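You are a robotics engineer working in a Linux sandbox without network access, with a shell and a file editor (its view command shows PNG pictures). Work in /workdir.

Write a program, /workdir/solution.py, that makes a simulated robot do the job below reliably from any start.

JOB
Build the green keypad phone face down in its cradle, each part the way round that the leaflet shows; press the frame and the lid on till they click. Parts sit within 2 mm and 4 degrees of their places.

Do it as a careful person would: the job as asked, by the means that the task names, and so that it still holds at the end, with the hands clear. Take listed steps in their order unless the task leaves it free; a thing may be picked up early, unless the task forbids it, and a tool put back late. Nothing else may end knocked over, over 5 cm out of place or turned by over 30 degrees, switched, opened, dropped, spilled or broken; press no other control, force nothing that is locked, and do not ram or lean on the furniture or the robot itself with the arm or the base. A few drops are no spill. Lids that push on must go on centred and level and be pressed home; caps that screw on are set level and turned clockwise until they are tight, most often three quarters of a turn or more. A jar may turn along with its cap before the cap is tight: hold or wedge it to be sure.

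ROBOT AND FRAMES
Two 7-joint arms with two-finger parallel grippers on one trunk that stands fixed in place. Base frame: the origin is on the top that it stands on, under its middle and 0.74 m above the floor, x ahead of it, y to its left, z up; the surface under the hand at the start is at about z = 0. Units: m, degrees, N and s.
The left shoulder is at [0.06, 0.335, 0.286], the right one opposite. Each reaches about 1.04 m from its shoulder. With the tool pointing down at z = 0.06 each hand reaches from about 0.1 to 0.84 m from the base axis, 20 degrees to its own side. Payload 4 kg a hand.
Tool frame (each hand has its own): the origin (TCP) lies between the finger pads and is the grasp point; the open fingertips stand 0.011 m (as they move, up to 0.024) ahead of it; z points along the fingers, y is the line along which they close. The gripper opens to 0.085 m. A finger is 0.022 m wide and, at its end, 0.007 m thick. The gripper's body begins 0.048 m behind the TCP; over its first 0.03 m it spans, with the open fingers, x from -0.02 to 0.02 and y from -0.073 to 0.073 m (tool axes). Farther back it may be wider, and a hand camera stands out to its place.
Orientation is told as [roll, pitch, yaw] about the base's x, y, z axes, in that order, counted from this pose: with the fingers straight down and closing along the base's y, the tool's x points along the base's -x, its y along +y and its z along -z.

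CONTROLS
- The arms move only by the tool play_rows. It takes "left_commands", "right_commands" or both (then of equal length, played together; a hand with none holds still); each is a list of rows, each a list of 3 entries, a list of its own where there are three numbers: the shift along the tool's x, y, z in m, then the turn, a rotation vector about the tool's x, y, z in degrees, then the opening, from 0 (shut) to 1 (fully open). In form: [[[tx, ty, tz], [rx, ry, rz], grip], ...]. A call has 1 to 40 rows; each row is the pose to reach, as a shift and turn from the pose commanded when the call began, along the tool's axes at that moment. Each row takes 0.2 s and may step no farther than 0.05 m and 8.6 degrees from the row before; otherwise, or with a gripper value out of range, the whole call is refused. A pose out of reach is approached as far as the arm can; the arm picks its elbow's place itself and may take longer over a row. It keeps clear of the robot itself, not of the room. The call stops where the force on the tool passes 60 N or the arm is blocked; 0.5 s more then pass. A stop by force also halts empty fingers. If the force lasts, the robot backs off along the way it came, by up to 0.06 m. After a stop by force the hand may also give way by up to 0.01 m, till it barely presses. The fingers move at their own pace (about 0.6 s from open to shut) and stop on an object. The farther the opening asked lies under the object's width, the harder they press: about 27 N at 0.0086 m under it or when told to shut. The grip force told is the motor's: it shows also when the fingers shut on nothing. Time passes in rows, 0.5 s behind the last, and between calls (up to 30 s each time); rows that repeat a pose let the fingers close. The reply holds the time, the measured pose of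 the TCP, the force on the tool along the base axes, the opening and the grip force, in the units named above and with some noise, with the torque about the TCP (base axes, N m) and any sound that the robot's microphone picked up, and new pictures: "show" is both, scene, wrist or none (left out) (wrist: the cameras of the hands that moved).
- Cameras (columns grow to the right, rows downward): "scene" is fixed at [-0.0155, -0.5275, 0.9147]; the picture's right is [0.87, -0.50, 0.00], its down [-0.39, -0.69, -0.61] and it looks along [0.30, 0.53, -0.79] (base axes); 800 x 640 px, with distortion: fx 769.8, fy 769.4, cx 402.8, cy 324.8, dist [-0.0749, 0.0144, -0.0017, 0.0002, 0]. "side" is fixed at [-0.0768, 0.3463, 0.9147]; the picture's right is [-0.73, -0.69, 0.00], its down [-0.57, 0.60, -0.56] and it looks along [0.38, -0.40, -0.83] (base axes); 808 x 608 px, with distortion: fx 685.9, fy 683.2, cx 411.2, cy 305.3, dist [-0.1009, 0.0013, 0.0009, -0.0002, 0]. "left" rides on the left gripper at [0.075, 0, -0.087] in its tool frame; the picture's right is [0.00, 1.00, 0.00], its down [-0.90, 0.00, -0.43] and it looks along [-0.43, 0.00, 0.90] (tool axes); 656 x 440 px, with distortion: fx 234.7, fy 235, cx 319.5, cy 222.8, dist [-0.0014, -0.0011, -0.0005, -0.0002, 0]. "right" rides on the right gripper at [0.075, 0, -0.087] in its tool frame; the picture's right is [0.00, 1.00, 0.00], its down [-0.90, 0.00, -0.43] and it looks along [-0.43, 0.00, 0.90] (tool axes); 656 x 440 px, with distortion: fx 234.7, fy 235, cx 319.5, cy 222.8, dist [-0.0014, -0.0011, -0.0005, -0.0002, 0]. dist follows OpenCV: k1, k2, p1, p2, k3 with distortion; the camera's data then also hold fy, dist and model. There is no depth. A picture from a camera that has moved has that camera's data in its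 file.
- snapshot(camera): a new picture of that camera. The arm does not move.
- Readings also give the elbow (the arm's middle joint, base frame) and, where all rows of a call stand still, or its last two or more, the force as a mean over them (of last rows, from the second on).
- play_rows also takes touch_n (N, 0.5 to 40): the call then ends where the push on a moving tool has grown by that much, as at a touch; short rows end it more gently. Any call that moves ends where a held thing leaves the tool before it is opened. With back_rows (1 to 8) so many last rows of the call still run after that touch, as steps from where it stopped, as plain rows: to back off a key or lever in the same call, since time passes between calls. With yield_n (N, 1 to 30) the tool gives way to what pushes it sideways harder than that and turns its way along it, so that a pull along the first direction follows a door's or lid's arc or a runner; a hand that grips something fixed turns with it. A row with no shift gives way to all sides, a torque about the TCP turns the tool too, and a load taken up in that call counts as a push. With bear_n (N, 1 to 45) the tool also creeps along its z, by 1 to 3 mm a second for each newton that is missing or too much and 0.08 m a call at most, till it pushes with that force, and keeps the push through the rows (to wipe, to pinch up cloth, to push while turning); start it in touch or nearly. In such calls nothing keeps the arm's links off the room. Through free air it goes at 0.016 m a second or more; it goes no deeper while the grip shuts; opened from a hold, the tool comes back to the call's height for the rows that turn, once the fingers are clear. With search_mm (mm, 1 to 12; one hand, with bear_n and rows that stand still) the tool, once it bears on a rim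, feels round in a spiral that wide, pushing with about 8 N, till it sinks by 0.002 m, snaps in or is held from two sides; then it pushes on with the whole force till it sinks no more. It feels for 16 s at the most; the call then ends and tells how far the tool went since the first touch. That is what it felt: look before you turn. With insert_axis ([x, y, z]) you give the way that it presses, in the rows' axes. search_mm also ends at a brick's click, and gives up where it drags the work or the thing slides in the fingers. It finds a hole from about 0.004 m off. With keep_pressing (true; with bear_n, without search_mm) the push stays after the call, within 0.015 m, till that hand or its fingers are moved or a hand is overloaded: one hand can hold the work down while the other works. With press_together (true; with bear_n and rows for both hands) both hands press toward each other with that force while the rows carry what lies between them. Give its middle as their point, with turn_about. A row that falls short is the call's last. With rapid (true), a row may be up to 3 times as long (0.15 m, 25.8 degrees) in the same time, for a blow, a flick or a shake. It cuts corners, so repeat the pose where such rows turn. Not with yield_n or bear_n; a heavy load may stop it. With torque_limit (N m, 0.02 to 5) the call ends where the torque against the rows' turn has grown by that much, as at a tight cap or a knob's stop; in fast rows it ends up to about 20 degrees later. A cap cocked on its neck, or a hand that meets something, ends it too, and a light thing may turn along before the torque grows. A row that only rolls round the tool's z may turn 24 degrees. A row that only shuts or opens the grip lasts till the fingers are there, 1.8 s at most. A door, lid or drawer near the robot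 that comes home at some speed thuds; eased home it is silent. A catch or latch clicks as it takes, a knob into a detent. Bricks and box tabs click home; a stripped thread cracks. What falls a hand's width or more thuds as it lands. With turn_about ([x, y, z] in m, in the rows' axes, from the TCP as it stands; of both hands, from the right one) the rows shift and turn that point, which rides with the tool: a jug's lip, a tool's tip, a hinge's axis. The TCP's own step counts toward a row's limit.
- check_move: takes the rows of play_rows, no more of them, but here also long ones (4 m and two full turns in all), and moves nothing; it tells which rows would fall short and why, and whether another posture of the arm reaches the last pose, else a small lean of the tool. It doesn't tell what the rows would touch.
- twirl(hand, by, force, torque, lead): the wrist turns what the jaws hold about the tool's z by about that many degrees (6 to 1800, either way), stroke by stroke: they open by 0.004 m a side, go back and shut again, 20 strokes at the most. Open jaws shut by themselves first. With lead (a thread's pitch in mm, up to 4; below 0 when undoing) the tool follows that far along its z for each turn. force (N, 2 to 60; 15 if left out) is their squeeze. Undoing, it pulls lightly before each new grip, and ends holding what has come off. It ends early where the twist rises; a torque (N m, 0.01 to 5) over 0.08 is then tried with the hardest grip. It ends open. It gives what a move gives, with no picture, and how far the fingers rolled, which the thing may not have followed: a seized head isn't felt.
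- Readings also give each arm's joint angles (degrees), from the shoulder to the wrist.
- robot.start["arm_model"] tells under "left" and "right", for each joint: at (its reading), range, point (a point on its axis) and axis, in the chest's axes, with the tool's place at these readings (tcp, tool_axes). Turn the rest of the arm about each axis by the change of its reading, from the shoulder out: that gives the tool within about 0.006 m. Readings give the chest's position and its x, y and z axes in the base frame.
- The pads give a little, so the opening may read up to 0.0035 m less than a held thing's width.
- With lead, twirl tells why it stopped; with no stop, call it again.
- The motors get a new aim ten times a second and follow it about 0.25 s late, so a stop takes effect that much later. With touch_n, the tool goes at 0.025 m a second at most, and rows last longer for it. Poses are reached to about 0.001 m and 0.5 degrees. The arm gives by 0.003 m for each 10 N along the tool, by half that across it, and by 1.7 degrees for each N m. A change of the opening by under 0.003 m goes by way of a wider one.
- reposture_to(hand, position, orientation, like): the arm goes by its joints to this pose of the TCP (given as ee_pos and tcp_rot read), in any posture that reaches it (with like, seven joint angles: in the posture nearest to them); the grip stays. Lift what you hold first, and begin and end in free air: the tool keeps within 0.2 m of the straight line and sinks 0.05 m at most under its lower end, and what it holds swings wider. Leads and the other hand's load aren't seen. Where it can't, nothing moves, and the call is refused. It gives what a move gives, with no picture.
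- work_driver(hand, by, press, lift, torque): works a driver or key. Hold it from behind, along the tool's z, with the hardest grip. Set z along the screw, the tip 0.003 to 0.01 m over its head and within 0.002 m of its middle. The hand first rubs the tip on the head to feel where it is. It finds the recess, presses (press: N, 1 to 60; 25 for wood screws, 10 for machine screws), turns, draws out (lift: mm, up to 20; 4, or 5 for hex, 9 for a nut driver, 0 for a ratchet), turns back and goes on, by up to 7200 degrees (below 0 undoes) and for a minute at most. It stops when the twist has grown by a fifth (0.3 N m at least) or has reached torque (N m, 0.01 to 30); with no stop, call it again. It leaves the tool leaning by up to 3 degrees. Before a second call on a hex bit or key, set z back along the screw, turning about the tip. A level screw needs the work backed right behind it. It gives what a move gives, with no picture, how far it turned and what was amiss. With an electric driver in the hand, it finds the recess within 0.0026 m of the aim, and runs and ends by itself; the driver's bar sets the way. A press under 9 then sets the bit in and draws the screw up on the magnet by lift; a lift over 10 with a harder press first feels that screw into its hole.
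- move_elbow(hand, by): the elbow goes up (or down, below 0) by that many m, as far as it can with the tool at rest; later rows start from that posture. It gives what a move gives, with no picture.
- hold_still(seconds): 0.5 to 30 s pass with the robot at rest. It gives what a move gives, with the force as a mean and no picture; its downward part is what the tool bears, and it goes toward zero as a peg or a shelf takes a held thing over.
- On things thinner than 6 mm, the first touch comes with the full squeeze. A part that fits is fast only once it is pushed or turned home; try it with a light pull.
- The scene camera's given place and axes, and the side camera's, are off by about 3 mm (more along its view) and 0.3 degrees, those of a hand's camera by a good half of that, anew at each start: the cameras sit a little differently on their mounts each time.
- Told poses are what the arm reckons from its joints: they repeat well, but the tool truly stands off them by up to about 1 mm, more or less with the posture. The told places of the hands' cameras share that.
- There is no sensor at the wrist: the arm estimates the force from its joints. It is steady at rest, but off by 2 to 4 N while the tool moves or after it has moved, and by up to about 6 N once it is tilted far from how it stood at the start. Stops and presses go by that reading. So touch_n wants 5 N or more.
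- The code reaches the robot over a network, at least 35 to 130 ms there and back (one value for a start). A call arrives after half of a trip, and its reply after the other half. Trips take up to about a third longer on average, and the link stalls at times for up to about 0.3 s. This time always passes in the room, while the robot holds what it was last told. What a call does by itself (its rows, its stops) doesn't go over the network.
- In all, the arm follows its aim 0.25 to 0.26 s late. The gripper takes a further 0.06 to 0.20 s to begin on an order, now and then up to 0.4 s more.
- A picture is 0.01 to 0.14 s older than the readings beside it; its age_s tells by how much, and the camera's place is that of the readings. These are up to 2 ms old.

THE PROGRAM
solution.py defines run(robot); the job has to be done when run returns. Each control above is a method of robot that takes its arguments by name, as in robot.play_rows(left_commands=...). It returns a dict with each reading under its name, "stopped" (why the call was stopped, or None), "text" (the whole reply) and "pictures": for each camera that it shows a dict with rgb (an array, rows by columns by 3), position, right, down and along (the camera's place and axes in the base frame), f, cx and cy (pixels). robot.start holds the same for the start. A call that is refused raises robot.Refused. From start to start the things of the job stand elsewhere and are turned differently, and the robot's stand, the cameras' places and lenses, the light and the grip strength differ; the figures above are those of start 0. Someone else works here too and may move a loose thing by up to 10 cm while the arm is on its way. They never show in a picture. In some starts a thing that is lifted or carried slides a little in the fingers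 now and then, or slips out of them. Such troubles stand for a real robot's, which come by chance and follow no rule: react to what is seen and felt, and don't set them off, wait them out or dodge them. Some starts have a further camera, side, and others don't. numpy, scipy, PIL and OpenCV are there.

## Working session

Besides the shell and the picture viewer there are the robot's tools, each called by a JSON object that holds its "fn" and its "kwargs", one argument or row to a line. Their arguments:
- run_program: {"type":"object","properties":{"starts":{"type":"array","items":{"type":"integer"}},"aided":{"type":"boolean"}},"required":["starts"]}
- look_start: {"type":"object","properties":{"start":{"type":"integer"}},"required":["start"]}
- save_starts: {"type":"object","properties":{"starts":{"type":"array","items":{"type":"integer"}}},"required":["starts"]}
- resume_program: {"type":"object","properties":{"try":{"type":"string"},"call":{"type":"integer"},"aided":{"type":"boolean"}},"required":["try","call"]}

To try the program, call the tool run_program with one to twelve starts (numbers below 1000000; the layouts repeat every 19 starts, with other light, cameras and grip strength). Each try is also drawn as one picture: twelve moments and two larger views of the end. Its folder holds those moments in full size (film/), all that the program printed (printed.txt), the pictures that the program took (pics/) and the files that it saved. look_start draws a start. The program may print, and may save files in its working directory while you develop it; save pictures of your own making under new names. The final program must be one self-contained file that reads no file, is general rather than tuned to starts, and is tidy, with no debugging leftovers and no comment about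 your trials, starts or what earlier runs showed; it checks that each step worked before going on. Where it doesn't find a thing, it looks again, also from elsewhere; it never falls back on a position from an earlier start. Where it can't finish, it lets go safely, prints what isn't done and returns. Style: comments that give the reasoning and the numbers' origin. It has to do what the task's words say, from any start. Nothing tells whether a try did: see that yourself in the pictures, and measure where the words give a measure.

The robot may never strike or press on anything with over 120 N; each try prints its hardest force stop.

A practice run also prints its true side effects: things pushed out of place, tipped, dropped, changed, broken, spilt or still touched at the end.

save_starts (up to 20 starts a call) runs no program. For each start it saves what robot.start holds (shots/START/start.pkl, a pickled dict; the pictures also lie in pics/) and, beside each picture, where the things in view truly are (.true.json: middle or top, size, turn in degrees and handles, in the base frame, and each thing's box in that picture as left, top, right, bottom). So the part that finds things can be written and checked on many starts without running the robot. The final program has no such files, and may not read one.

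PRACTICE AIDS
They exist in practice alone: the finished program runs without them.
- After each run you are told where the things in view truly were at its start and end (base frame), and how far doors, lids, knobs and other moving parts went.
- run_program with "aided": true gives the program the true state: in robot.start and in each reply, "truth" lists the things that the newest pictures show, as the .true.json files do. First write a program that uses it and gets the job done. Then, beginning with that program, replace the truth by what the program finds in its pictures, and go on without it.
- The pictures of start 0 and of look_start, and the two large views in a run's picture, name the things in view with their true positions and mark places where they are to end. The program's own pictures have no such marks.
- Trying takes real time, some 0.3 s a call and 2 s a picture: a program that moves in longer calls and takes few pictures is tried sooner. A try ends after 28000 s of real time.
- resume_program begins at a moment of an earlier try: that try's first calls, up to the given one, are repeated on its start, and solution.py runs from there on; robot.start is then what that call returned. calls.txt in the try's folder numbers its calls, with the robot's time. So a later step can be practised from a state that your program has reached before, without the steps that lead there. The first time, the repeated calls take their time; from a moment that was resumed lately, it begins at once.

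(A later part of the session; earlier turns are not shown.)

```bash
cd /workdir; cat src/40_arm.py
```

```text
# ------------------------------------------------------------------ the arms

DOWN = turn(y=180)               # the tool with its fingers straight down
PAD_HALF_WIDTH = 11.0
UPPER_ARM, FOREARM, WRIST_TO_TCP = 421.0, 314.0, 310.0   # distances between the joints of arm_model
SHOULDER = {"left": np.array([60.0, 335.0, 286.0]), "right": np.array([60.0, -335.0, 286.0])}
OUTWARD = {"left": 1.0, "right": -1.0}

# Balls (x, y, z, radius; tool frame) that cover fingers, knuckles, body, wrist and cameras.
HAND_BALLS = np.array([
    [0, 30, 5, 16], [0, -30, 5, 16], [0, 38, -22, 22], [0, -38, -22, 22], [0, 45, -60, 28], [0, -45, -60, 28],
    [0, 0, -95, 45], [0, 0, -145, 45], [0, 0, -200, 46], [0, 0, -255, 46], [0, 0, -310, 50],
    [78, 0, -98, 30], [55, 25, -170, 30], [55, -25, -170, 30], [-50, 0, -120, 28]], float)
# Capsules (end, end, radius) round the two arm bases and the trunk's foot, plate and pole.
ROBOT_BODY = [((60, 332, 0), (60, 332, 290), 52), ((60, -332, 0), (60, -332, 290), 52), ((0, 0, 0), (0, 0, 20), 52),
              ((-90, 0, 95), (50, 0, 95), 35), ((0, 0, 100), (-170, 0, 900), 20)]


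def tips_height(pose, opening):
    """The height of the fingertips' lowest corner."""
    tips = corners((-PAD_HALF_WIDTH, PAD_HALF_WIDTH), (-opening / 2, opening / 2), (tip_reach(opening),))
    return apply(pose, tips)[:, 2].min()


def posture(side, pose, swivel):
    """Span from shoulder to wrist, bend and twist of the wrist, and balls that cover hand and forearm.

    swivel is how far the elbow leans outward from its highest place."""
    wrist = apply(pose, [0, 0, -WRIST_TO_TCP])
    span = norm(wrist - SHOULDER[side])
    along = (wrist - SHOULDER[side]) / span
    foot = np.clip((UPPER_ARM ** 2 - FOREARM ** 2 + span ** 2) / (2 * span), 0, UPPER_ARM - 1)
    up = np.array([0, 0, 1.0]) - along * along[2]
    up /= norm(up)
    lean = np.radians(swivel)
    off_line = up * np.cos(lean) + np.cross(up, along) * OUTWARD[side] * np.sin(lean)
    elbow = SHOULDER[side] + foot * along + np.sqrt(UPPER_ARM ** 2 - foot ** 2) * off_line
    forearm = (wrist - elbow) / norm(wrist - elbow)
    tool_y, tool_z = pose[:3, 1], pose[:3, 2]
    hinge = np.cross(tool_z, forearm)
    bend = np.degrees(np.arctan2(norm(hinge), forearm @ tool_z))
    twist = np.degrees(np.arctan2(np.cross(hinge, tool_y) @ tool_z, hinge @ tool_y))
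    centres = np.vstack([apply(pose, HAND_BALLS[:, :3]), np.linspace(elbow, wrist, 5)])
    return span, bend, twist, centres, np.r_[HAND_BALLS[:, 3], [48.0] * 5]


class Room:
    """What the arms must keep off: the robot's own body and the leaflet."""

    def __init__(self):
        # The leaflet's foot is the line x = a + b y. Until it is seen it is taken to stand close.
        self.leaflet_foot = (450.0, 0.0)

    def clearance(self, centres, radii):
        gaps = []
        for start, end, radius in ROBOT_BODY:
            start, axis = np.array(start, float), np.subtract(end, start)
            share = np.clip((centres - start) @ axis / (axis @ axis), 0, 1)
            gaps.append(np.linalg.norm(centres - start - share[:, None] * axis, axis=1) - radius)
        # The leaflet's face leans back by 36 degrees.
        a, b = self.leaflet_foot
        gaps.append((a + b * centres[:, 1] - centres[:, 0]) * 0.81 + centres[:, 2] * 0.59)
        # Things on the table are up to 25 mm high; only the fingers (the first four balls) go down among them.
        gaps.append(np.r_[[np.inf] * 4, centres[4:, 2] - 20])
        return float((np.array(gaps) - radii).min())

    def margin(self, side, pose, swivels=(10, 30)):
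        """The least spare (mm or degrees) to any limit of the arm or to an obstacle; below 0 the pose is barred."""
        best = -np.inf
        for swivel in swivels:
            span, bend, twist, centres, radii = posture(side, pose, swivel)
            # The elbow's range of 2 to 145 degrees allows spans of 243 to 735 mm.
            best = max(best, min(span - 250, 724 - span, 2 * (110 - bend), 2 * (bend - 6), 2 * (165 - abs(twist)),
                                 self.clearance(centres, radii) - 5))
        return best


def straight(start, goal, step, turn_step=8.0, extra_turns=0):
    """Poses from start to goal: a straight line, the heading turning evenly (by extra full turns if asked)."""
    swing = wrap(heading(goal) - heading(start))
    rest = rotvec(between(turn(z=swing) @ start, goal))
    swing += 360 * extra_turns
    way = goal[:3, 3] - start[:3, 3]
    count = int(np.ceil(max(1, norm(way) / step, (abs(swing) + norm(rest)) / turn_step)))
    poses = []
    for share in np.arange(1, count + 1) / count:
        pose = turn(z=swing * share) @ start @ turn(*(rest * share))
        pose[:3, 3] = start[:3, 3] + way * share
        poses.append(pose)
    return poses


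def arc(side, start, goal, extra_turns=0):
    """Like straight, but the wrist swings round the shoulder, so that it never comes nearer than at the ends."""
    def wrist_spot(pose):
        x, y, _ = apply(pose, [0, 0, -WRIST_TO_TCP]) - SHOULDER[side]
        return complex(x, y)

    first, last = np.log(wrist_spot(start)), np.log(wrist_spot(goal))
    for step in (36.0, 28.0, 20.0, 12.0):
        poses = straight(start, goal, step, step * 2 / 9, extra_turns)
        for index, pose in enumerate(poses, 1):
            offset = np.exp(first + (last - first) * index / len(poses)) - wrist_spot(pose)
            pose[:2, 3] += offset.real, offset.imag
        if max(norm(b[:3, 3] - a[:3, 3]) for a, b in zip([start] + poses, poses)) < 45:   # a row may step 50 mm
            break
    return poses


def upright(pose):
    """The pose with the same wrist spot, heading and height whose fingers point straight down."""
    x, y, _ = apply(pose, [0, 0, -WRIST_TO_TCP])
    return shift(x, y, pose[2, 3]) @ turn(z=heading(pose)) @ DOWN


class Arm:
    def __init__(self, robot, side, room):
        self.robot, self.side, self.room = robot, side, room
        self.mount, self.gain = TOLD_MOUNT, None  # the camera's true place and its colour balance, once measured
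        self.parked = False
        self.opening = FULL_OPENING               # as asked
        self.heard = ""
        self.read(robot.start)
        self.aim = self.pose.copy()               # the commanded pose, from which rows count

    def read(self, reply):
        roll, pitch, yaw = reply[self.side + "_tcp_rot"]
        place = shift(*np.multiply(reply[self.side + "_ee_pos"], 1000))
        self.pose = place @ turn(z=yaw) @ turn(y=pitch) @ turn(x=roll) @ DOWN
        self.width = reply[self.side + "_gripper_width"] * 1000
        self.squeeze = reply[self.side + "_finger_force"]
        self.force = np.array(reply[self.side + "_force"])
        self.joints = reply[self.side + "_joint angles"]
        self.heard += str(reply.get("heard") or "")
        self.reply = reply

    def call(self, control, **arguments):
        try:
            self.read(control(**arguments))
        except self.robot.Refused as refusal:
            raise Trouble(f"the robot refused a move ({refusal})") from None

    def holds(self):
        return self.squeeze > 3 and self.width > 2

    def send(self, poses, **options):
        grip = float(np.clip(self.opening / FULL_OPENING, 0, 1))
        steps = [between(self.aim, pose) for pose in poses]
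        rows = [[(step[:3, 3] / 1000).tolist(), rotvec(step).tolist(), grip] for step in steps]
        self.call(self.robot.play_rows, **{self.side + "_commands": rows}, show="none", **options)
        self.aim = self.pose.copy() if self.reply["stopped"] or "bear_n" in options else poses[-1]
        return self.reply["stopped"]

    def misses(self, distance, angle):
        miss = between(self.aim, self.pose)
        return norm(miss[:3, 3]) > distance or norm(rotvec(miss)) > angle

    def play(self, poses):
        """Go through the poses in free air."""
        self.parked = False
        # 18 rows keep a call's turn under 180 degrees, where a rotation vector would flip.
        for first in range(0, len(poses), 18):
            stopped = self.send(poses[first:first + 18])
            if stopped or self.misses(20, 6):
                break
        if not stopped and self.misses(1.3, 0.8):   # after a fast swing the arm may still be catching up
            stopped = self.send([self.aim] * 2)
        if not stopped and self.misses(1.3, 0.8) and not self.misses(20, 6):
            # Rows are relative, so an aim that was taken from a reading drifts off on a long way.
            self.aim = self.pose.copy()
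            stopped = self.send(straight(self.aim, poses[-1], 10) + poses[-1:])
        if stopped or self.misses(4, 2.5):
            self.aim = self.pose.copy()
            if "left the tool" in str(stopped):
                raise Trouble("the part has slipped out of the fingers")
            raise Trouble(f"the {self.side} hand did not get to its pose ({stopped or 'the arm fell short'})")

    def feel(self, goal, step=1.0, force=6.0):
        """Go toward the goal until something is touched; tells whether it was. The force reading wanders by 4 N."""
        self.parked = False
        return bool(self.send(straight(self.aim, goal, step)[-40:], touch_n=force))

    def move(self, goal, step=30.0):
        self.play(straight(self.aim, goal, step))

    def rise(self, height, step=10.0):
        self.move(shift(z=height) @ self.aim, step)

    def settle(self, goal, tolerance=0.35):
        """Come down onto a pose until it is met closely. The joints stick, so the hand lands some 0.3 mm off and
        ignores small corrections: it has to lift and land anew."""
        for _ in range(5):
            over = shift(z=3) @ goal
            self.play(straight(self.aim, over, 10) + [over, goal, goal])
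            miss = self.pose[:3, 3] - goal[:3, 3]
            if norm(miss * (1, 1, 0.7)) < tolerance:
                return
            self.aim = shift(*miss / 2) @ self.aim   # part of a miss comes back each time

    def set_opening(self, opening):
        self.opening = opening
        self.send([self.aim] * 2)

    def route(self, goal, height):
        """The clearest of a few ways to the goal that cross at this height (of the TCP) or above it."""
        def raised(pose, z):
            return shift(z=max(0.0, z - pose[2, 3])) @ pose

        def at_hub(pose):   # open space in front of the trunk, where the hand can turn
            return shift(320.0, 30.0 * OUTWARD[self.side], pose[2, 3]) @ turn(z=heading(pose)) @ DOWN

        best, best_margin = None, -np.inf
        twist = self.joints[6] * OUTWARD[self.side]
        enough = min(self.room.margin(self.side, self.aim) - 3, self.room.margin(self.side, goal) - 3, 10)
        for level, detour in itertools.product((height, max(height, 170.0)), range(3)):
            outward, homeward = [self.aim, raised(self.aim, level)], [raised(goal, level), goal]
            if detour >= 1:
                outward, homeward = outward + [upright(outward[-1])], [upright(homeward[0])] + homeward
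            if detour == 2:
                outward, homeward = outward + [at_hub(outward[-1])], [at_hub(homeward[0])] + homeward
            stops = outward + homeward
            ways = []
            for extra in (0, 1, -1):
                poses = [pose for index, (a, b) in enumerate(zip(stops, stops[1:])) if not np.allclose(a, b)
                         for pose in arc(self.side, a, b, extra * (index == len(outward) - 1))] or [goal]
                twists = np.unwrap([twist] + [posture(self.side, pose, 20)[2] for pose in poses], period=360)
                ways.append((abs(twists[-1]), poses))
            # The last joint cannot pass +-175 degrees, so only one sense of turning ends inside its range.
            poses = min(ways, key=lambda way: way[0])[1]
            margin = min(self.room.margin(self.side, pose) for pose in poses)
            if margin > best_margin:
                best, best_margin = poses, margin
            if margin >= enough:
                break
        return best

    def travel(self, goal, height):
        self.play(self.route(goal, height))

    def park(self):
        """Swing out to the side with the elbow up, which leaves the whole table to the other arm."""
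        if self.parked:
            return
        outward = OUTWARD[self.side]
        self.travel(shift(150, 720 * outward, 200) @ turn(z=180 + 77 * outward) @ DOWN, 150)
        if self.joints[1] < 0:   # with the shoulder bent over backward its first joint would soon meet its end
            self.aim = self.pose.copy()
            self.call(self.robot.reposture_to, hand=self.side, position=self.reply[self.side + "_ee_pos"],
                      orientation=self.reply[self.side + "_tcp_rot"], like=[-77, 20, 0, 104, 0, 57, 0])
        self.call(self.robot.move_elbow, hand=self.side, by=0.3)
        self.parked = True

    def snapshot(self):
        """A picture with the pose and the opening that it was taken at."""
        return self.robot.snapshot(camera=self.side)["pictures"][self.side], self.pose, self.width

    def look(self):
        return View(*self.snapshot(), self.mount, self.gain)

    def calibrate(self, snapshots):
        """Colour balance and mount of the camera, from pictures of the mat with the fingers wide open."""
        self.gain = colour_gain([picture for picture, _, _ in snapshots])
        self.mount = find_mount([View(*snapshot, TOLD_MOUNT, self.gain) for snapshot in snapshots])
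```

```bash
cd /workdir; sed -n 1,390p src/50_task.py
```

```text
# ------------------------------------------------------------------ the leaflet's steps

# A handle is a place midway between two opposite walls, at the height for the fingertips, with its y across them.
# depth: how much of the walls' height the pads then cover; cost: how much worse it is than the part's best handle.
Handle = collections.namedtuple("Handle", "place width depth cost")
# base: what the part sits in; seat: where, in the base's frame; rim: how far the guides round the seat stand over it;
# symmetry: the turn after which it looks and fits the same (0: round); pad: a flat spot (u, z) to press on.
Step = collections.namedtuple("Step", "part base seat rim handles symmetry pad")
# turned: by how much the part's frame is turned within its symmetry; hold: the tool in that frame;
# opening: of the fingers on their way down.
Grip = collections.namedtuple("Grip", "arm turned handle hold opening")
# Something that fingers may come down on: its size about a pose, which lies on its top.
Block = collections.namedtuple("Block", "length width")


def walls(width, tips, top, spots, turned=0, middle=0.0):
    """Handles at these spots along two walls, which face across the part or, turned by 90 degrees, along it."""
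    return [Handle(shift(middle, 0, tips) @ turn(z=turned) @ shift(spot), width, top - tips, abs(spot) / 2 + turned / 6)
            for spot in spots]


def sides(part, tips, top=None):
    """Handles on a part's own walls. All but the first are for a part that has fallen beside or onto something."""
    spots = (0, 7, -7) if part.small else (0, 12, -12) if part.length < 60 else (0, 16, -16, 32, -32, 48, -48)
    handles = walls(part.width, tips, top or part.body.top, spots)
    if part.length < 60:
        handles += walls(part.length, tips, part.body.top, spots, 90)
    return handles


SHELL_WALL = 4.5   # its height; only the posts at the corners stand higher
# The logic board is only 1.7 mm thick, so it is taken by the metal can on its back.
BY_THE_CAN = walls(25.8, 2.2, 5, [0], 0, 10.15) + walls(23.9, 2.2, 5, [0], 90, 10.15)

# Each seat is the middle of the play (about 0.5 mm each way) that the part has in its guides.
STEPS = [
    Step(SHELL, CRADLE, shift(), 4.0, sides(SHELL, 1.0, SHELL_WALL), 360, (22, 1.5)),
    Step(EARPIECE, SHELL, shift(55, 0, 1.5) @ turn(z=90), 3.0, sides(EARPIECE, 0.3), 180, (0, 3)),
    Step(DISPLAY, SHELL, shift(21.5, 0, 1.5), 3.0, sides(DISPLAY, 0.3), 360, (0, 3)),
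    Step(KEYPAD, SHELL, shift(-29.9, 0, 1.5), 3.0, sides(KEYPAD, 0.3), 360, (0, 3)),
    Step(LOGIC_BOARD, SHELL, shift(-0.2, 0, 4.5), 4.0, BY_THE_CAN, 360, (10, 5)),
    Step(FRAME, SHELL, shift(0, 0, 4.5), 4.0, sides(FRAME, 2.0), 360, (-12, 7)),
    Step(MOTOR, FRAME, shift(26.1, -15, 7), 2.0, sides(MOTOR, 2.4), 180, (0, 6)),
    Step(CAMERA, FRAME, shift(49.8, 0, 7), 2.0, sides(CAMERA, 2.4), 90, (0, 6)),
    Step(LOUDSPEAKER, FRAME, shift(26, 8, 7), 2.0, sides(LOUDSPEAKER, 2.4), 0, (0, 6)),
    Step(BATTERY, FRAME, shift(-22.2, 0, 7), 3.0, sides(BATTERY, 2.0), 360, (0, 6)),
    Step(LID, FRAME, shift(0, 0, 7), 7.0, sides(LID, 3.0), 360, (0, 9))]
CLICKING = (FRAME, LID)

BOARD_LEVEL, CRADLE_LEVEL, STAND_LEVEL = 8.0, 12.0, 15.0   # of their tops, over the mat
LEVELS = (0.0, BOARD_LEVEL, STAND_LEVEL, 22.0)             # where a part may come to lie; the last is the phone
LOOK_HEIGHT = 35.0    # over a grip, for the close pictures
CARRY_HEIGHT = 38.0   # of fingertips and load: the open phone, the tallest thing on the way, is 30 mm high
GOOD_MISFIT, FAIR_MISFIT, FAIR_SUPPORT = 0.28, 0.4, 0.55   # a part in plain view has a misfit under 0.25
# The farthest that the hand can lean each way, 25 mm clear of the mat. Together they make a quarter turn.
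TURNING_LEANS = (52, -38)


def level(pose, z=None):
    """The pose laid flat, at its own height or another."""
    return shift(pose[0, 3], pose[1, 3], pose[2, 3] if z is None else z) @ turn(z=heading(pose))


def tilt(pose):
    return np.degrees(np.arccos(min(abs(pose[2, 2]), 1.0)))


def apart(a, b):
    """The distance between two poses in the table plane."""
    return norm(a[:2, 3] - b[:2, 3])


def holding(handle, lean, flip):
    """The tool in a part's frame, leaning about the line along which it closes, its camera to one end or the other."""
    tool = turn(y=lean) @ turn(z=flip) @ DOWN
    # A leaning pad touches the part in a triangle at its lower corner; the triangle's middle goes to the handle.
    lower, reach = -np.sign(round(tool[2, 0], 6)), tip_reach(handle.width)
    inset = handle.depth / (3 * abs(np.tan(np.radians(lean))) + 1e-6)
    contact, corner = apply(tool, [(lower * max(PAD_HALF_WIDTH - inset, 0), 0, reach),
                                   (lower * PAD_HALF_WIDTH, 0, reach)])
    return handle.place @ shift(-contact[0], 0, -corner[2]) @ tool


def levelled(handle, pose, share):
    """The handle of a sloping part, rolled toward the level about its lower wall by this share of the slope."""
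    slope = np.degrees(np.arcsin((pose @ handle.place)[2, 1]))
    lower = shift(y=-np.sign(slope) * handle.width / 2)
    return handle._replace(place=handle.place @ lower @ turn(x=-slope * share) @ np.linalg.inv(lower),
                           cost=handle.cost + abs(slope) * (0.5 + share))


def handles_at(step, pose):
    """The handles of a part at this pose. On a slope the fingers may need to stand more upright than the part."""
    return [levelled(handle, pose, share) for handle in step.handles
            for share in ((0, 0.5, 1) if tilt(pose) > 5 else (0,))]


def lifted(grip, pose, height):
    """The tool at this height over its grip on a part at this pose."""
    return shift(*(pose @ grip.handle.place)[:3, 2] * height) @ pose @ grip.hold


def finger_points(opening):
    """Points on the fingers' ends and outsides in the tool's frame, with 1 mm to spare."""
    half, tip = opening / 2, tip_reach(opening)
    return np.array([(x, side * (half + out), tip - up) for x in (-12, -6, 0, 6, 12) for side in (1, -1)
                     for out, up in ((0, 0), (8, 0), (11, 8), (17, 18), (25, 30))])


def angles_for(step, span=360):
    span = min(span, step.symmetry)
    return np.arange(-span / 2, span / 2 + 0.1, 7.5 if step.part.small else 4)


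def spread(step, u, v, z, lean, yaw):
    """A spread for fit. A small part's lean does not show in a picture, nor a round one's yaw."""
    lean = min(lean, 0.3) if step.part.small else lean
    return u, v, z, lean, lean, yaw if step.symmetry else 0.01


def shows(part, support):
    """Whether enough of a part's edges were found. Half of the black earpiece's may be lost in shadow."""
    return support > (0.4 if part is EARPIECE else FAIR_SUPPORT)


def covers(model, pose, points, margin):
    local = apply(np.linalg.inv(pose), points)
    return (abs(local[..., 0]) < model.length / 2 + margin) & (abs(local[..., 1]) < model.width / 2 + margin)


def underside(part, pose):
    """The height of a part's lowest corner."""
    return apply(pose, [(*point, 0) for point in part.body.outline])[:, 2].min()


# ------------------------------------------------------------------ the job

class Job:
    def __init__(self, robot):
        self.room = Room()
        self.arms = {side: Arm(robot, side, self.room) for side in OUTWARD}
        self.arm = None                          # the one at work; the other is parked
        self.views = []                          # of the whole table, from the last survey
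        self.cradle = None                       # as last seen
        self.furniture = []                      # the boards and stands as blocks with their poses
        self.built = {CRADLE: np.eye(4)}         # what is in place, in the cradle's frame
        self.lying = {}                          # the loose parts, as last seen
        self.last_seen = None                    # of the part in hand: where it was before it was taken up,
        self.mistaken = []                       # spots where a close look did not show it,
        self.failed_grips = []                   # and the places of handles that did not hold
        self.clearing = None                     # an arm and a spot where it can turn a part over

    def use(self, arm):
        for other in self.arms.values():
            if other is not arm:
                other.park()
        self.arm = arm

    def seat(self, step):
        return self.cradle @ self.built[step.base] @ step.seat

    def note(self, *args):
        pass

    # ---- finding

    def survey(self, offset=0.0):
        """Pictures of the whole table, 130 mm apart so that each spot is clear of the fingers in one of them.
        Each hand is rolled toward the trunk to take in the space beside it."""
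        self.views = []
        for arm in sorted(self.arms.values(), key=lambda arm: (arm is not self.arm, arm.side == "left")):
            self.use(arm)
            outward, snapshots = OUTWARD[arm.side], []
            arm.opening = FULL_OPENING
            for y in {"left": (360, 230, 100), "right": (-480, -350, -220, -90)}[arm.side]:
                arm.travel(shift(340, y - offset * outward, 125) @ turn(y=10) @ turn(z=90 * outward) @ DOWN, 125)
                snapshots.append(arm.snapshot())
            if arm.gain is None:
                arm.calibrate(snapshots)
            self.views += [View(*snapshot, arm.mount, arm.gain) for snapshot in snapshots]

    def take_stock(self):
        """Find the cradle, the leaflet and the parts as they are laid out."""
        for offset in (0.0, 65.0, 30.0):
            self.survey(offset)
            misfit, self.cradle = search(CRADLE, self.views, shift(300, 0, CRADLE_LEVEL), 240,
                                         np.arange(-180, 180, 4), 3.0)
            if misfit < FAIR_MISFIT:
                break
        else:
            raise Trouble("the cradle is not to be seen")
        self.room.leaflet_foot = find_leaflet(self.views, self.cradle)[1:]
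        # Large parts first: they are the surer finds, and their details must not pass for small parts.
        for step in sorted(STEPS, key=lambda step: (step.part is LID, -step.part.length)):
            misfit, pose = self.search_table(step, [3.0 if step.part in CLICKING else STAND_LEVEL], self.lying)
            if misfit < FAIR_MISFIT:
                self.lying[step.part] = pose
        boards = find_patches(self.views, "board", level(self.cradle, BOARD_LEVEL), 560, 2.0)
        self.furniture = [(Block(short, long), pose) for pose, short, long in boards if 150 < short < long < 280]
        # A stand is two thirds as large as its part, and ends 13 mm short of a long one's ends.
        self.furniture += [(Block(max(part.length * 2 / 3, part.length - 26), part.width * 2 / 3), pose)
                           for part, pose in self.lying.items() if part not in CLICKING]

    def free_for(self, part, others, margin=0):
        """Where a part can be: before the leaflet, short of the neighbouring workplaces and not within the others."""
        def allowed(points):
            x, y = points[..., 0], points[..., 1]
            a, b = self.room.leaflet_foot
            free = (0 < x) & (x < a + b * y) & (-600 < y - self.cradle[1, 3]) & (y - self.cradle[1, 3] < 420)
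            for other, pose in others.items():
                if other is not part:
                    free &= ~covers(other, pose, points, margin)
            for pose in self.mistaken:
                free &= np.hypot(x - pose[0, 3], y - pose[1, 3]) > 15
            return free
        return allowed

    def search_table(self, step, levels, others):
        """The best misfit and pose of a part, face up, in the survey. A large one may lie across two pictures."""
        part = step.part
        areas = [([view], view.camera[1, 3], 260) for view in self.views] + [(self.views, -60, 480)] * (not part.small)
        misfit, pose = min((search(part, views, shift(270, y, z), reach, angles_for(step), 1.25 if part.small else 2.5,
                                   self.free_for(part, others)) for views, y, reach in areas for z in levels),
                           key=lambda find: find[0])
        self.note("survey", part, [], pose, misfit, 0)
        return misfit, pose

    def unexplained(self, step, spot, margin):
        """Whether a patch is neither on another loose part nor the cradle's red mark or the frame's gold contacts."""
        marks = [apply(self.cradle @ self.built[thing], (*face.outline.mean(axis=0), face.top))
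                 for thing in (CRADLE, FRAME) if thing in self.built for face in thing.faces[1:]]
        return (self.free_for(step.part, self.lying, margin)(spot[:3, 3])
                and all(norm(mark[:2] - spot[:2, 3]) > 5 + margin for mark in marks))

    def seek(self, step):
        """The likeliest place in the survey for a part that has got lost, or None. It may lie on anything, and a
        small one on any of its faces."""
        part = step.part
        misfit, pose = self.search_table(step, LEVELS, {})
        if misfit > GOOD_MISFIT and part.small:
            spots = [spot for view in self.views
                     for spot, _, _ in find_tumbled(part, view, shift(270, view.camera[1, 3], 10), 260, 0.8)
                     if self.unexplained(step, spot, 6)]
            if spots:   # it will have fallen on its way to the cradle
                return min(spots, key=lambda spot: apart(spot, self.last_seen) + apart(spot, self.cradle))
        return pose if misfit < FAIR_MISFIT + 0.1 else None

    def measure(self, step, views, guess, reach, span):
        """The pose of a part that lies face up in these close views, or None."""
        part = step.part
        allowed = self.free_for(part, self.lying if reach > 20 else {})
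        misfit, pose = min((search(part, views, level(guess, z), reach, angles_for(step, span),
                                   0.7 if part.small else 1.5, allowed) for z in range(0, 32, 4)),
                           key=lambda find: find[0])
        pose, support = fit(part.edges, views, pose, spread(step, 5, 5, 5, 4, 5), rough=4 if part.small else 8)
        self.note("measure", part, views, pose, misfit, support)
        return pose if misfit < FAIR_MISFIT and shows(part, support) else None

    def sight_base(self, step, views, poses):
        """Renew the poses of the cradle and of the step's base from views that show the part at these poses.

        The arm's reckoning is off by a millimetre or two, differently in each posture; that drops out when seat and
        part are taken from the same pictures."""
        def clear_of(parts):
            things = [(part, self.cradle @ self.built[part]) for part in parts]
            return [view.without((step.part, pose), *things) for view, pose in zip(views, poses)]

        order = list(self.built)
        clear, known = clear_of(order[1:]), level(self.cradle, CRADLE_LEVEL)
        pose, support = fit(CRADLE.edges, clear, self.cradle, (4, 4, 2, 0.25, 0.25, 2), known, rough=7)
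        if support < 0.75:
            start = search(CRADLE, clear, known, 12, np.arange(-4, 5), 1.0)[1]
            pose, support = fit(CRADLE.edges, clear, start, (4, 4, 2, 0.25, 0.25, 2), known, rough=7)
        self.note("cradle", CRADLE, clear, pose, 0, support)
        if support < 0.6:
            raise Trouble("the cradle does not show clearly")
        self.cradle = pose
        if step.base is not CRADLE:   # the phone has some play in the cradle
            clear = clear_of(order[order.index(step.base) + 1:])
            pose, support = fit(step.base.edges, clear, self.cradle @ self.built[step.base],
                                (0.4, 0.4, 0.01, 0.01, 0.01, 0.3), rough=3)
            self.note("base", step.base, clear, pose, 0, support)
            if support > 0.7:
                self.built[step.base] = between(self.cradle, pose)

    # ---- picking

    def hindrance(self, part, points):
        """How deep these points reach into the mat or anything known on it, this part aside."""
        things = {**self.lying, **{thing: self.cradle @ pose for thing, pose in self.built.items()}}
        blocks = [(thing, pose @ shift(z=thing.body.top)) for thing, pose in things.items() if thing is not part]
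        depths = [0.0, -points[:, 2].min()]
        for block, top in blocks + self.furniture:
            depths += list(-apply(np.linalg.inv(top), points[covers(block, top, points, 0)])[:, 2])
        return max(depths)

    def plan(self, step, pose, goal):
        """The best grip that an arm can take at the part's pose and bring to the goal. Costs count like degrees."""
        options = []
        for turned, handle in [(turned, handle) for turned in np.arange(0, 360, step.symmetry or 30)
                               for handle in handles_at(step, pose @ turn(z=turned))]:
            start = pose @ turn(z=turned)
            place = start @ handle.place
            failures = sum(apart(place, failed) < 4 and norm(np.cross(place[:3, 1], failed[:3, 1])) < 0.08
                           for failed in self.failed_grips)
            cost = handle.cost + 25 * failures + abs(wrap(heading(start) - heading(goal))) / 10
            leans = [0] if step.part.small and norm(handle.place[:2, 3]) else range(-40, 41, 10)
            for arm, flip, lean in itertools.product(self.arms.values(), (180, 0), leans):
                # Upright fingers hold best, and the camera sees best from the upper side of a lean.
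                awkward = abs(lean) * (2 if step.part.height < 6.5 else 1) + 15 * (lean * (flip - 90) > 0)
                options.append((cost + awkward + 3 * (flip == 0) + 4 * (arm is not self.arm),
                                arm, turned, handle, lean, flip))
        best, least = None, np.inf
        for cost, arm, turned, handle, lean, flip in sorted(options, key=lambda option: option[0]):
            if cost >= least:
                break
            start, hold = pose @ turn(z=turned), holding(handle, lean, flip)
            # A millimetre of hindrance may be an error of the pictures; each further one costs pad on the walls.
            hindered, opening = min((12 * max(0, self.hindrance(step.part, apply(start @ hold, finger_points(opening))) - 1)
                                     + extra, opening) for opening, extra in ((handle.width + 8, 0), (handle.width + 4.5, 5)))
            if cost + hindered < least:
                margin = min(self.room.margin(arm.side, shift(z=z) @ place @ hold)
                             for place in (start, goal) for z in (0, LOOK_HEIGHT))
                cost += hindered + 3 * max(0, 12 - margin)
                if margin > 0 and cost < least:
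                    best, least = Grip(arm, turned, handle, hold, opening), cost
        if best is None:
            raise Trouble(f"neither arm can take the {step.part.name} where it lies")
        return best

    def cramp(self, step, pose):
        """The hindrance to the fingers at the freest handle of a part at this pose."""
        return min(self.hindrance(step.part, apply(pose @ holding(handle, 0, 0), finger_points(handle.width + 4.5)))
                   for handle in handles_at(step, pose))

    def failures_at(self, part, pose):
        return sum(covers(part, pose, failed[:3, 3], 8) for failed in self.failed_grips)

    def shove(self, step, pose):
        """Push a part that has fallen among other things to where the fingers have more room, with the shut fingers
        against the middle of one of its sides. Returns about where it is then, or None if there is no such way."""
        part, options = step.part, []
        if covers(SHELL, self.cradle, pose[:3, 3], 0):   # there a push would upset the phone
            return None
        body = np.pad(along(part.body.outline, 5)[0], ((0, 0), (0, 1)))
        sunk, allowed = self.hindrance(part, apply(pose, body)), self.free_for(part, {})
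        for angle, flip in itertools.product((0, 90, 180, 270), (90, -90)):
            side = level(pose @ turn(z=angle) @ shift(-(part.width if angle % 180 else part.length) / 2))
            start = side @ shift(-12, 0, 0.7 + tip_reach(0)) @ turn(z=flip) @ DOWN
            for distance in range(10, 121, 10):
                push = shift(*side[:3, 0] * distance)
                pushers = [apply(place, finger_points(0)) for place in (start, push @ start)]
                lift = self.hindrance(part, np.vstack(pushers))
                arms = [arm for arm in self.arms.values()
                        if min(self.room.margin(arm.side, place) for place in (start, push @ start)) > 0]
                moved = apply(push @ pose, body)
                if (not arms or lift > part.body.top - 2 or self.hindrance(part, moved) > sunk + 2
                        or not allowed(moved + (30, 0, 0)).all()):
                    break
                cost = 12 * max(1, self.cramp(step, push @ pose)) + abs(distance - 20) / 5
                options.append((cost, self.arm if self.arm in arms else arms[0], shift(z=lift) @ start, push))
        if not options:
            return None
        _, arm, start, push = min(options, key=lambda option: option[0])
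        print(f"The {part.name} leaves no room for the fingers.")
        self.use(arm)
        arm.opening = 0.0
        arm.travel(shift(z=20) @ start, CARRY_HEIGHT + 30)
        if arm.feel(start, 1.5):
            arm.rise(1.5)
        reach = norm(push[:3, 3])
        arm.feel(shift(*push[:3, 3] * (1 + 5 / reach)) @ arm.aim, 3.5, 12.0)   # the fingers start 5 mm off the side
        self.note("shoved", part, [], push @ pose, reach, 0)
        arm.rise(CARRY_HEIGHT - tips_height(arm.aim, 0))
        self.failed_grips = []
        return push @ pose

    def approach(self, step):
        """Bring a hand over the part, face up, and measure it from two sides; returns the grip and the part's pose."""
        part, offsets, leads, shoves = step.part, [0.0, 65.0, 30.0], 0, 0
        for _ in range(16):
            if part not in self.lying:
                if not leads:   # a new survey, from other spots, after three leads or where there is none
                    if not offsets:
                        break
                    self.survey(offsets.pop(0))
                    leads = 3
                lead = self.seek(step)
```

```bash
cd /workdir; sed -n 391,770p src/50_task.py
```

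```text
                leads = 0 if lead is None else leads - 1
                if lead is None:
                    continue
                self.lying[part] = lead
            grip = self.plan(step, self.lying[part], self.seat(step))
            arm, guess = grip.arm, self.lying.pop(part) @ turn(z=grip.turned)
            self.use(arm)
            arm.opening = FULL_OPENING
            over = shift(z=LOOK_HEIGHT) @ guess @ grip.hold
            beside = max((over @ shift(y=y) for y in (50, -50)), key=lambda pose: self.room.margin(arm.side, pose))
            views = []
            for stop in (beside, over):
                arm.travel(stop, CARRY_HEIGHT + 30 if stop is beside else 0)
                views.append(arm.look())
            pose = self.measure(step, views, guess, 16, 45)
            if pose is not None and apart(guess, pose) < 10 and norm(rotvec(between(guess, pose))) < 12:
                self.lying[part] = self.last_seen = pose
                stuck = self.cramp(step, pose) > 2.5 + 2 * shoves or self.failures_at(part, pose) > 2
                moved = self.shove(step, pose) if stuck else None
                if moved is not None:
                    self.lying[part], shoves = moved, shoves + 1
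                    continue
                grip = self.plan(step, pose, self.seat(step))   # the close look may have shown a better one
                pose = pose @ turn(z=grip.turned)
                self.use(grip.arm)
                grip.arm.opening = FULL_OPENING
                over = shift(z=LOOK_HEIGHT) @ pose @ grip.hold
                grip.arm.travel(over, CARRY_HEIGHT + 30 if apart(over, grip.arm.aim) > 20 else 0)
                return grip, pose
            if pose is None:   # someone may have moved it by up to 100 mm
                pose = self.measure(step, views[1:], guess, 110, 360)
            if pose is None and part.small:
                pose = self.right(step, guess)
                leads = leads if pose is None else 0
            if pose is None:
                self.mistaken.append(guess)
            else:
                self.lying[part] = self.last_seen = pose
        self.mistaken = []
        raise Trouble(f"the {part.name} is not to be found")

    def see_held(self, step, view, held, just_gripped=False):
        """The held part in the tool's frame. The pads fix its place across them and its yaw.

        The camera rides along, so a shift along the pads and one along the fingers look much alike. Closing may lift
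        a part by a millimetre or two and does not shift it; later on, a larger change has to be a slide."""
        def loose(along, up):
            roll, pitch = (0.3, 0.3) if part.small else (2.0, 2.0)
            return (along, 0.4, up, roll, pitch, 0.3) if abs(held[1, 1]) > 0.7 else (0.4, along, up, pitch, roll, 0.3)

        part, start = step.part, view.tool @ held
        pose, support = fit(part.edges, [view], start, loose(0.3, 1.5) if just_gripped else loose(0.6, 0.5))
        if support < FAIR_SUPPORT or abs(between(start, pose)[2, 3]) > 2.5:
            pose, support = fit(part.edges, [view], search(part, [view], start, 12, [0], 0.7)[1], loose(3, 0.5))
        self.note("held", part, [view], pose, 0, support)
        # Between the fingers a small part may lie in shade too deep to show its edges.
        return between(view.tool, pose) if support > FAIR_SUPPORT else held

    def pick(self, step, grip, pose):
        """Take the part up; returns its pose in the tool's frame."""
        part, arm, handle = step.part, grip.arm, grip.handle
        self.failed_grips.append(pose @ handle.place)
        arm.opening = handle.width + 8
        # High enough for the fingers to be over whatever stands beside the part.
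        lift = max(part.height + 4 - handle.place[2, 3],
                   self.hindrance(part, apply(pose @ grip.hold, finger_points(arm.opening + 4))) + 3)
        arm.move(lifted(grip, pose, lift), 12)
        view = arm.look()
        pose, support = fit(part.edges, [view], pose, spread(step, 2, 2, 0.3, 0.3, 1), rough=3)
        self.note("last", part, [view], pose, 0, support)
        if not shows(part, support):
            raise Trouble(f"the {part.name} is no longer under the hand")
        # Two pictures give the height to 1 mm, a touch beside the walls to 0.3 mm: the fingertips come down on the
        # part's own ground, on the board under its stand, or beside the can on the logic board.
        floors = [part.body.top] if part is LOGIC_BOARD else [0, BOARD_LEVEL - STAND_LEVEL]
        if grip.opening != arm.opening:
            arm.set_opening(grip.opening)
        arm.move(lifted(grip, pose, lift))
        arm.feel(lifted(grip, pose, floors[-1] - 7 - handle.place[2, 3]), 1.5)
        floor = tips_height(between(pose @ handle.place, arm.pose), arm.width) + handle.place[2, 3]
        self.note("ground", part, [], pose, floor, 0)
        if covers(SHELL, self.cradle, pose[:3, 3], 0):   # there the fingers may have gone down past its base
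            floor = max(floor, min(0, self.seat(step)[2, 3] - pose[2, 3]))
        elif tilt(pose) < 2.5 or part is LOGIC_BOARD:
            for height in floors:
                if abs(floor - height) < 3:
                    pose, floor = pose @ shift(z=floor - height), height
                    pose = fit(part.edges, [view], pose, spread(step, 2, 2, 0.01, 0.3, 1))[0]
        if floor > handle.place[2, 3] + handle.depth - 1.2:
            raise Trouble(f"the fingers met something on the way down to the {part.name}")
        arm.settle(lifted(grip, pose, max(0, floor + 0.5 - handle.place[2, 3])), 0.45)
        # Fingers that shut in one go flick a light part up when one of them meets it first. So they first push it to
        # the middle without clamping it; 3 mm under its width then squeeze with about 10 N.
        arm.set_opening(handle.width + 1.2)
        arm.set_opening(handle.width - 3)
        self.note("closed", part, [], pose, arm.width, arm.squeeze)
        if abs(arm.width - handle.width) > 2 or not arm.holds():
            raise Trouble(f"the fingers closed to {arm.width:.1f} mm on the {part.name}")
        # Closing centres the part and squares it to the pads; its height and its place along the pads stay.
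        x, _, z = between(arm.pose, pose @ grip.hold)[:3, 3]
        held = shift(x, 0, z) @ np.linalg.inv(grip.hold)
        arm.rise(max(12, CARRY_HEIGHT - underside(part, pose)), 5)
        del self.lying[part]
        self.failed_grips.pop()
        return self.see_held(step, arm.look(), held, just_gripped=True)

    # ---- turning a small part face up

    def find_clearing(self):
        """An arm and a spot of bare mat, with a heading, where that arm can lean its hand both ways."""
        self.survey()
        points = grid(level(self.cradle, 0), 75, 4.0)
        bare = (paint_maps(self.views, points, ["mat"])["mat"] < 0.45) & self.free_for(None, {})(points)
        space = cv2.distanceTransform(np.pad(bare, 1).astype(np.uint8), cv2.DIST_L2, 5)[1:-1:5, 1:-1:5] * 4
        holds = [holding(walls(15, 0.3, 6, [0])[0], lean, 0) for lean in (0, *TURNING_LEANS)]
        options = []
        # The leaning fingers need 36 mm of bare mat all round.
        for point in points[::5, ::5][space >= min(36, 0.8 * space.max())]:
            for arm, angle in itertools.product(self.arms.values(), range(0, 360, 45)):
                spot = shift(*point) @ turn(z=angle)
                margin = min(self.room.margin(arm.side, shift(z=40) @ spot @ hold) for hold in holds)
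                options.append((min(margin, 35) - apart(spot, self.cradle) / 10, arm, spot))
        return max(options, key=lambda option: option[0])[1:]

    def outline(self, step, guess):
        """A tumbled part near the guess as a plain block with its pose, or None. It is looked at from straight above,
        where its place does not depend on its height."""
        part, arm = step.part, self.arm
        for _ in range(2):
            poses = [shift(*guess[:2, 3], guess[2, 3] + 45) @ turn(z=heading(arm.aim) + angle) @ DOWN
                     @ shift(-TOLD_MOUNT[0, 3]) for angle in (0, 45, -45, 90, -90, 135, -135, 180)]
            arm.travel(max(poses, key=lambda pose: min(self.room.margin(arm.side, pose), 8)), CARRY_HEIGHT + 15)
            view = arm.look()
            # The earpiece's empty stand is as dark as its back, but only 12 mm long.
            patches = [(pose, short, long) for pose, short, long
                       in find_tumbled(part, view, level(guess) @ shift(z=part.height), 40, 0.4)
                       if self.unexplained(step, pose, 0) and (part is not EARPIECE or long > 15.5)]
            if not patches:
                return None
            pose, short, long = min(patches, key=lambda patch: apart(patch[0], guess))
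            pose = level(pose, self.hindrance(part, level(pose, 0)[None, :3, 3]))
            moved, guess = norm((pose - guess)[:3, 3]), pose
            self.note("outline", part, [view], pose, long, short)
            if moved < 5:
                break
        return Model(part.name, [Face(box(-short / 2, short / 2, -long / 2, long / 2), 0, part.body.top, "black")]), pose

    def right(self, step, guess):
        """Bring a small part that lies on its back or side a quarter turn on, or first to a spot with room for that.
        Returns where it is then, or None if it isn't near the guess.

        All turns go the same way about the part's long level axis, so its face is up after three at the most."""
        found = self.outline(step, guess)
        if found is None or self.failures_at(*found) > 3:
            return None
        block, pose = found
        print(f"The {step.part.name} does not lie face up.")
        if self.clearing is None:
            self.clearing = self.find_clearing()
        arm, clearing = self.clearing
        pose = pose @ turn(z=180 * (abs(wrap(heading(pose) - heading(clearing))) > 90))
        # The pad's corner goes 2 mm past the part's middle, which shortens its fall when it is let go.
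        handle = walls(block.width, 0.3, 13, [0])[0]
        first, second = (holding(handle, lean, 0) for lean in TURNING_LEANS)
        if apart(pose, clearing) > 20 or self.room.margin(arm.side, level(pose, 20) @ first) < 0:
            tumbled = step._replace(part=block, handles=sides(block, 0.3), symmetry=180)
            moved = self.shove(tumbled, pose) if self.cramp(tumbled, pose) > 2.5 else None
            if moved is not None:
                return moved
            grip = self.plan(tumbled, pose, clearing)
            arm, handle, first, second = grip.arm, grip.handle, grip.hold, grip.hold
            pose = pose @ turn(z=grip.turned)
        self.lying[step.part] = pose
        self.failed_grips.append(pose @ handle.place)
        self.use(arm)
        arm.opening = handle.width + 8
        arm.travel(shift(z=25) @ pose @ first, CARRY_HEIGHT + 30)
        arm.feel(level(pose, -5) @ first, 1.5)
        arm.rise(1.0)
        while arm.squeeze < 8 and arm.opening > 0:
            arm.set_opening(max(0.0, arm.opening - 3.5))
        self.note("grabbed", step.part, [], pose, arm.width, arm.squeeze)
        if not arm.holds():
            raise Trouble(f"the fingers missed the tumbled {step.part.name}")
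        arm.rise(max(10, CARRY_HEIGHT - tips_height(arm.pose, arm.width)), 5)
        del self.lying[step.part]
        self.failed_grips.pop()
        over = shift(z=CARRY_HEIGHT) @ clearing
        arm.travel(over @ first, 0)
        arm.move(over @ second)
        arm.move(shift(z=15) @ clearing @ second, 10)
        arm.feel(shift(z=-5) @ clearing @ second)
        arm.rise(0.7)
        arm.set_opening(arm.width + 4)
        arm.rise(CARRY_HEIGHT)
        self.note("turned", step.part, [], clearing, first is not second, 0)
        return clearing

    # ---- placing

    def place(self, step, held):
        part, arm = step.part, self.arm
        width, over = arm.width, shift(z=step.rim + 10) @ self.seat(step) @ np.linalg.inv(held)
        lowest = min(tips_height(over, width), underside(part, over @ held))
        arm.travel(over, over[2, 3] + CARRY_HEIGHT - lowest)
        for again in (True, False):
            if not arm.holds():
                raise Trouble(f"the {part.name} has left the fingers")
            view = arm.look()
            held = self.see_held(step, view, held)
            self.sight_base(step, [view], [view.tool @ held])
            goal = self.seat(step) @ np.linalg.inv(held)
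            if again:
                arm.move(shift(z=step.rim + 3) @ goal)
        # Thin parts sink below the shell's wall. Fingers that open on that wall would drag the shell out of the
        # cradle, so they stay 0.8 mm over it and the part falls the last 3 mm into its guides.
        fall = (self.cradle[2, 3] + SHELL_WALL + 0.8 - tips_height(goal, width)) * (step.base is SHELL)
        arm.settle(shift(z=fall if fall > 0 else step.rim + 0.8) @ goal)
        self.note("over", part, [], arm.pose @ held, 0, 0)
        if fall <= 0:
            arm.feel(shift(z=-5) @ goal)   # the arm gives 0.3 mm a newton, so a touch is felt 2 mm past the contact
        self.note("down", part, [], arm.pose @ held, arm.pose[2, 3] - goal[2, 3], fall)
        arm.set_opening(width + 2.5)
        arm.rise(part.height + 3, 3)

    def inspect(self, step):
        """How the part lies relative to its seat, from a slanting view and one from nearly above."""
        part, arm = step.part, self.arm
        arm.opening = FULL_OPENING
        slanting = shift(z=max(0.0, self.seat(step)[2, 3] + part.height + 28 - arm.aim[2, 3])) @ arm.aim
        above = max((level(slanting) @ shift(x, y) @ between(level(slanting), slanting)
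                     for x, y in ((55, 0), (0, 50), (0, -50))), key=lambda pose: min(self.room.margin(arm.side, pose), 5))
        views = []
        for stop in (slanting, above):
            arm.move(stop)
            views.append(arm.look())
        self.sight_base(step, views, [self.seat(step)] * 2)
        seat = self.seat(step)
        pose, support = fit(part.edges, views, seat, spread(step, 3, 3, 2, 2, 5))
        if support < 0.75:
            misfit, start = search(part, views, shift(z=step.rim) @ seat, 12, angles_for(step, 30), 0.7)
            pose, support = max((pose, support), fit(part.edges, views, start, spread(step, 3, 3, 2, 4, 5)),
                                key=lambda found: found[1])
        self.note("seated", part, views, pose, 0, support)
        if not shows(part, support):
            self.lying[part] = seat
            raise Trouble(f"the {part.name} is not to be seen at its place")
        return between(seat, pose)

    def touch_top(self, step, offset):
        """Put the shut fingertips on a part that lies at this offset from its seat; returns how far its top stands
        over where it belongs."""
        arm, (u, z) = self.arm, step.pad
        seat = self.seat(step)
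        top, home = apply(seat @ offset, (u, 0, z)), apply(seat, (u, 0, z))
        poses = [shift(*top) @ turn(z=heading(arm.aim) + angle) @ DOWN @ shift(z=-tip_reach(0))
                 for angle in (0, 90, -90, 180)]
        tool = max(poses, key=lambda pose: min(self.room.margin(arm.side, pose), 3))
        arm.opening = 0.0
        arm.travel(shift(z=max(10.0, arm.aim[2, 3] - tool[2, 3])) @ tool, 0)
        arm.move(shift(z=5) @ tool, 10)
        if not arm.feel(shift(z=-7) @ tool):
            raise Trouble(f"the fingertips did not meet the {step.part.name}")
        height = tips_height(arm.pose, 0) - home[2]
        self.note("touch", step.part, [], arm.pose, height, offset[2, 3])
        return height

    def nudge(self, step, offset):
        """With the fingertips on a part that rests on its guides, slide it to its seat and once round that. As it
        drops in, the push fades."""
        arm, seat = self.arm, level(self.seat(step))
        start = shift(z=-1.3) @ arm.pose   # 1.3 mm past the touch press with about 4 N
        home = seat @ np.linalg.inv(level(offset, 0)) @ between(seat, start)
        circle = [shift(1.2 * np.cos(angle), 1.2 * np.sin(angle)) @ home for angle in np.radians(range(0, 361, 45))]
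        arm.send([start] + straight(start, home, 1.5, 2.0) + circle + [home])
        self.note("slid", step.part, [], arm.pose, arm.force[2], arm.pose[2, 3] - start[2, 3])
        arm.aim = arm.pose.copy()

    def clicked(self):
        return any("snap" in arm.heard for arm in self.arms.values())

    def press(self, step):
        """With the fingertips on the part, press till it has clicked; the touch that set it down may have done it."""
        for force in (15, 30, 44):
            self.arm.send([self.arm.aim] * 8, bear_n=force)
            self.note("press", step.part, [], self.arm.pose, force, self.clicked())
            if self.clicked():
                return

    def make_sure(self, step):
        """See and feel that the part that was set down is home, and help it there if it is only just off.

        Off its seat a part rides 2 mm or more up on a guide. The limits below lie between that and the errors of
        picture and touch, which are up to 0.8 mm, 1 degree of lean and 3 degrees of yaw for the small parts."""
        part, home = step.part, False
        for tries_left in (3, 2, 1, 0):
            offset = self.inspect(step)
            off, yaw = norm(offset[:2, 3]), abs(heading(offset))
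            flat = part.small or offset[2, 3] < 1 and tilt(offset) < 1.5
            if home and (self.clicked() or off < 1.5 and yaw < 3.5 and flat or off < 2 and not tries_left):
                self.built[part] = self.built[step.base] @ step.seat @ level(offset, 0)
                self.lying.pop(part, None)
                return
            if not self.clicked() and (off > 5 or yaw > 10 or not tries_left):
                break
            height = self.touch_top(step, offset)
            if part in CLICKING:
                if not self.clicked() and (off > 1.5 or yaw > 1.5 or tries_left < 3):
                    self.nudge(step, offset)
                else:
                    self.press(step)
                if not self.clicked() and tries_left < 3:
                    self.press(step)
                home = self.clicked()
            else:
                home = height < 0.8
                if not (home and off < 1.5 and yaw < 3.5 and flat):
                    self.nudge(step, offset)
            self.arm.rise(10, 4)
        self.lying[part] = self.seat(step) @ offset
        raise Trouble(f"the {part.name} did not go home")

    def let_go(self):
        """Set down what the hand may hold, right where it is, and lift the hand clear."""
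        arm = self.arm
        try:
            arm.aim = arm.pose.copy()
            if arm.holds():
                arm.feel(shift(z=-tips_height(arm.pose, arm.width) - 3) @ arm.aim, 4.5)
                arm.rise(1.0)
            arm.set_opening(min(arm.width + 6, FULL_OPENING))
            arm.rise(max(0.0, CARRY_HEIGHT - tips_height(arm.pose, arm.width)))
        except Trouble as trouble:
            print(f"While letting go, {trouble}.")

    def install(self, step):
        self.last_seen, self.mistaken, self.failed_grips = self.lying.get(step.part, self.cradle), [], []
        for arm in self.arms.values():
            arm.heard = ""
        checked = False   # whether the part has been looked over in the phone since it was last held
        for _ in range(8):
            try:
                if not (step.part in CLICKING and self.clicked()):   # else a lift would take the phone along
                    grip, pose = self.approach(step)
                    seat = self.seat(step)
                    if checked or apart(pose, seat) > 3 or abs(wrap(heading(pose) - heading(seat))) > 8:
                        checked = False
                        self.place(step, self.pick(step, grip, pose))
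                checked = True
                return self.make_sure(step)
            except Trouble as trouble:
                print(f"Trying again: {trouble}.")
                self.note("trouble", step.part, [], self.arm.pose, 0, 0)
                self.let_go()
        raise Trouble(f"the {step.part.name} could not be put in")

    def assemble(self):
        self.take_stock()
        for step in STEPS:
            self.install(step)
        self.arm.rise(80, 30)


def run(robot):
    job = Job(robot)
    try:
        job.assemble()
        print("The phone is built; the frame and the lid have clicked.")
    except Trouble as trouble:
        job.let_go()
        print(f"Not done: {trouble}. Not in place:", ", ".join(step.part.name for step in STEPS
                                                               if step.part not in job.built))
```

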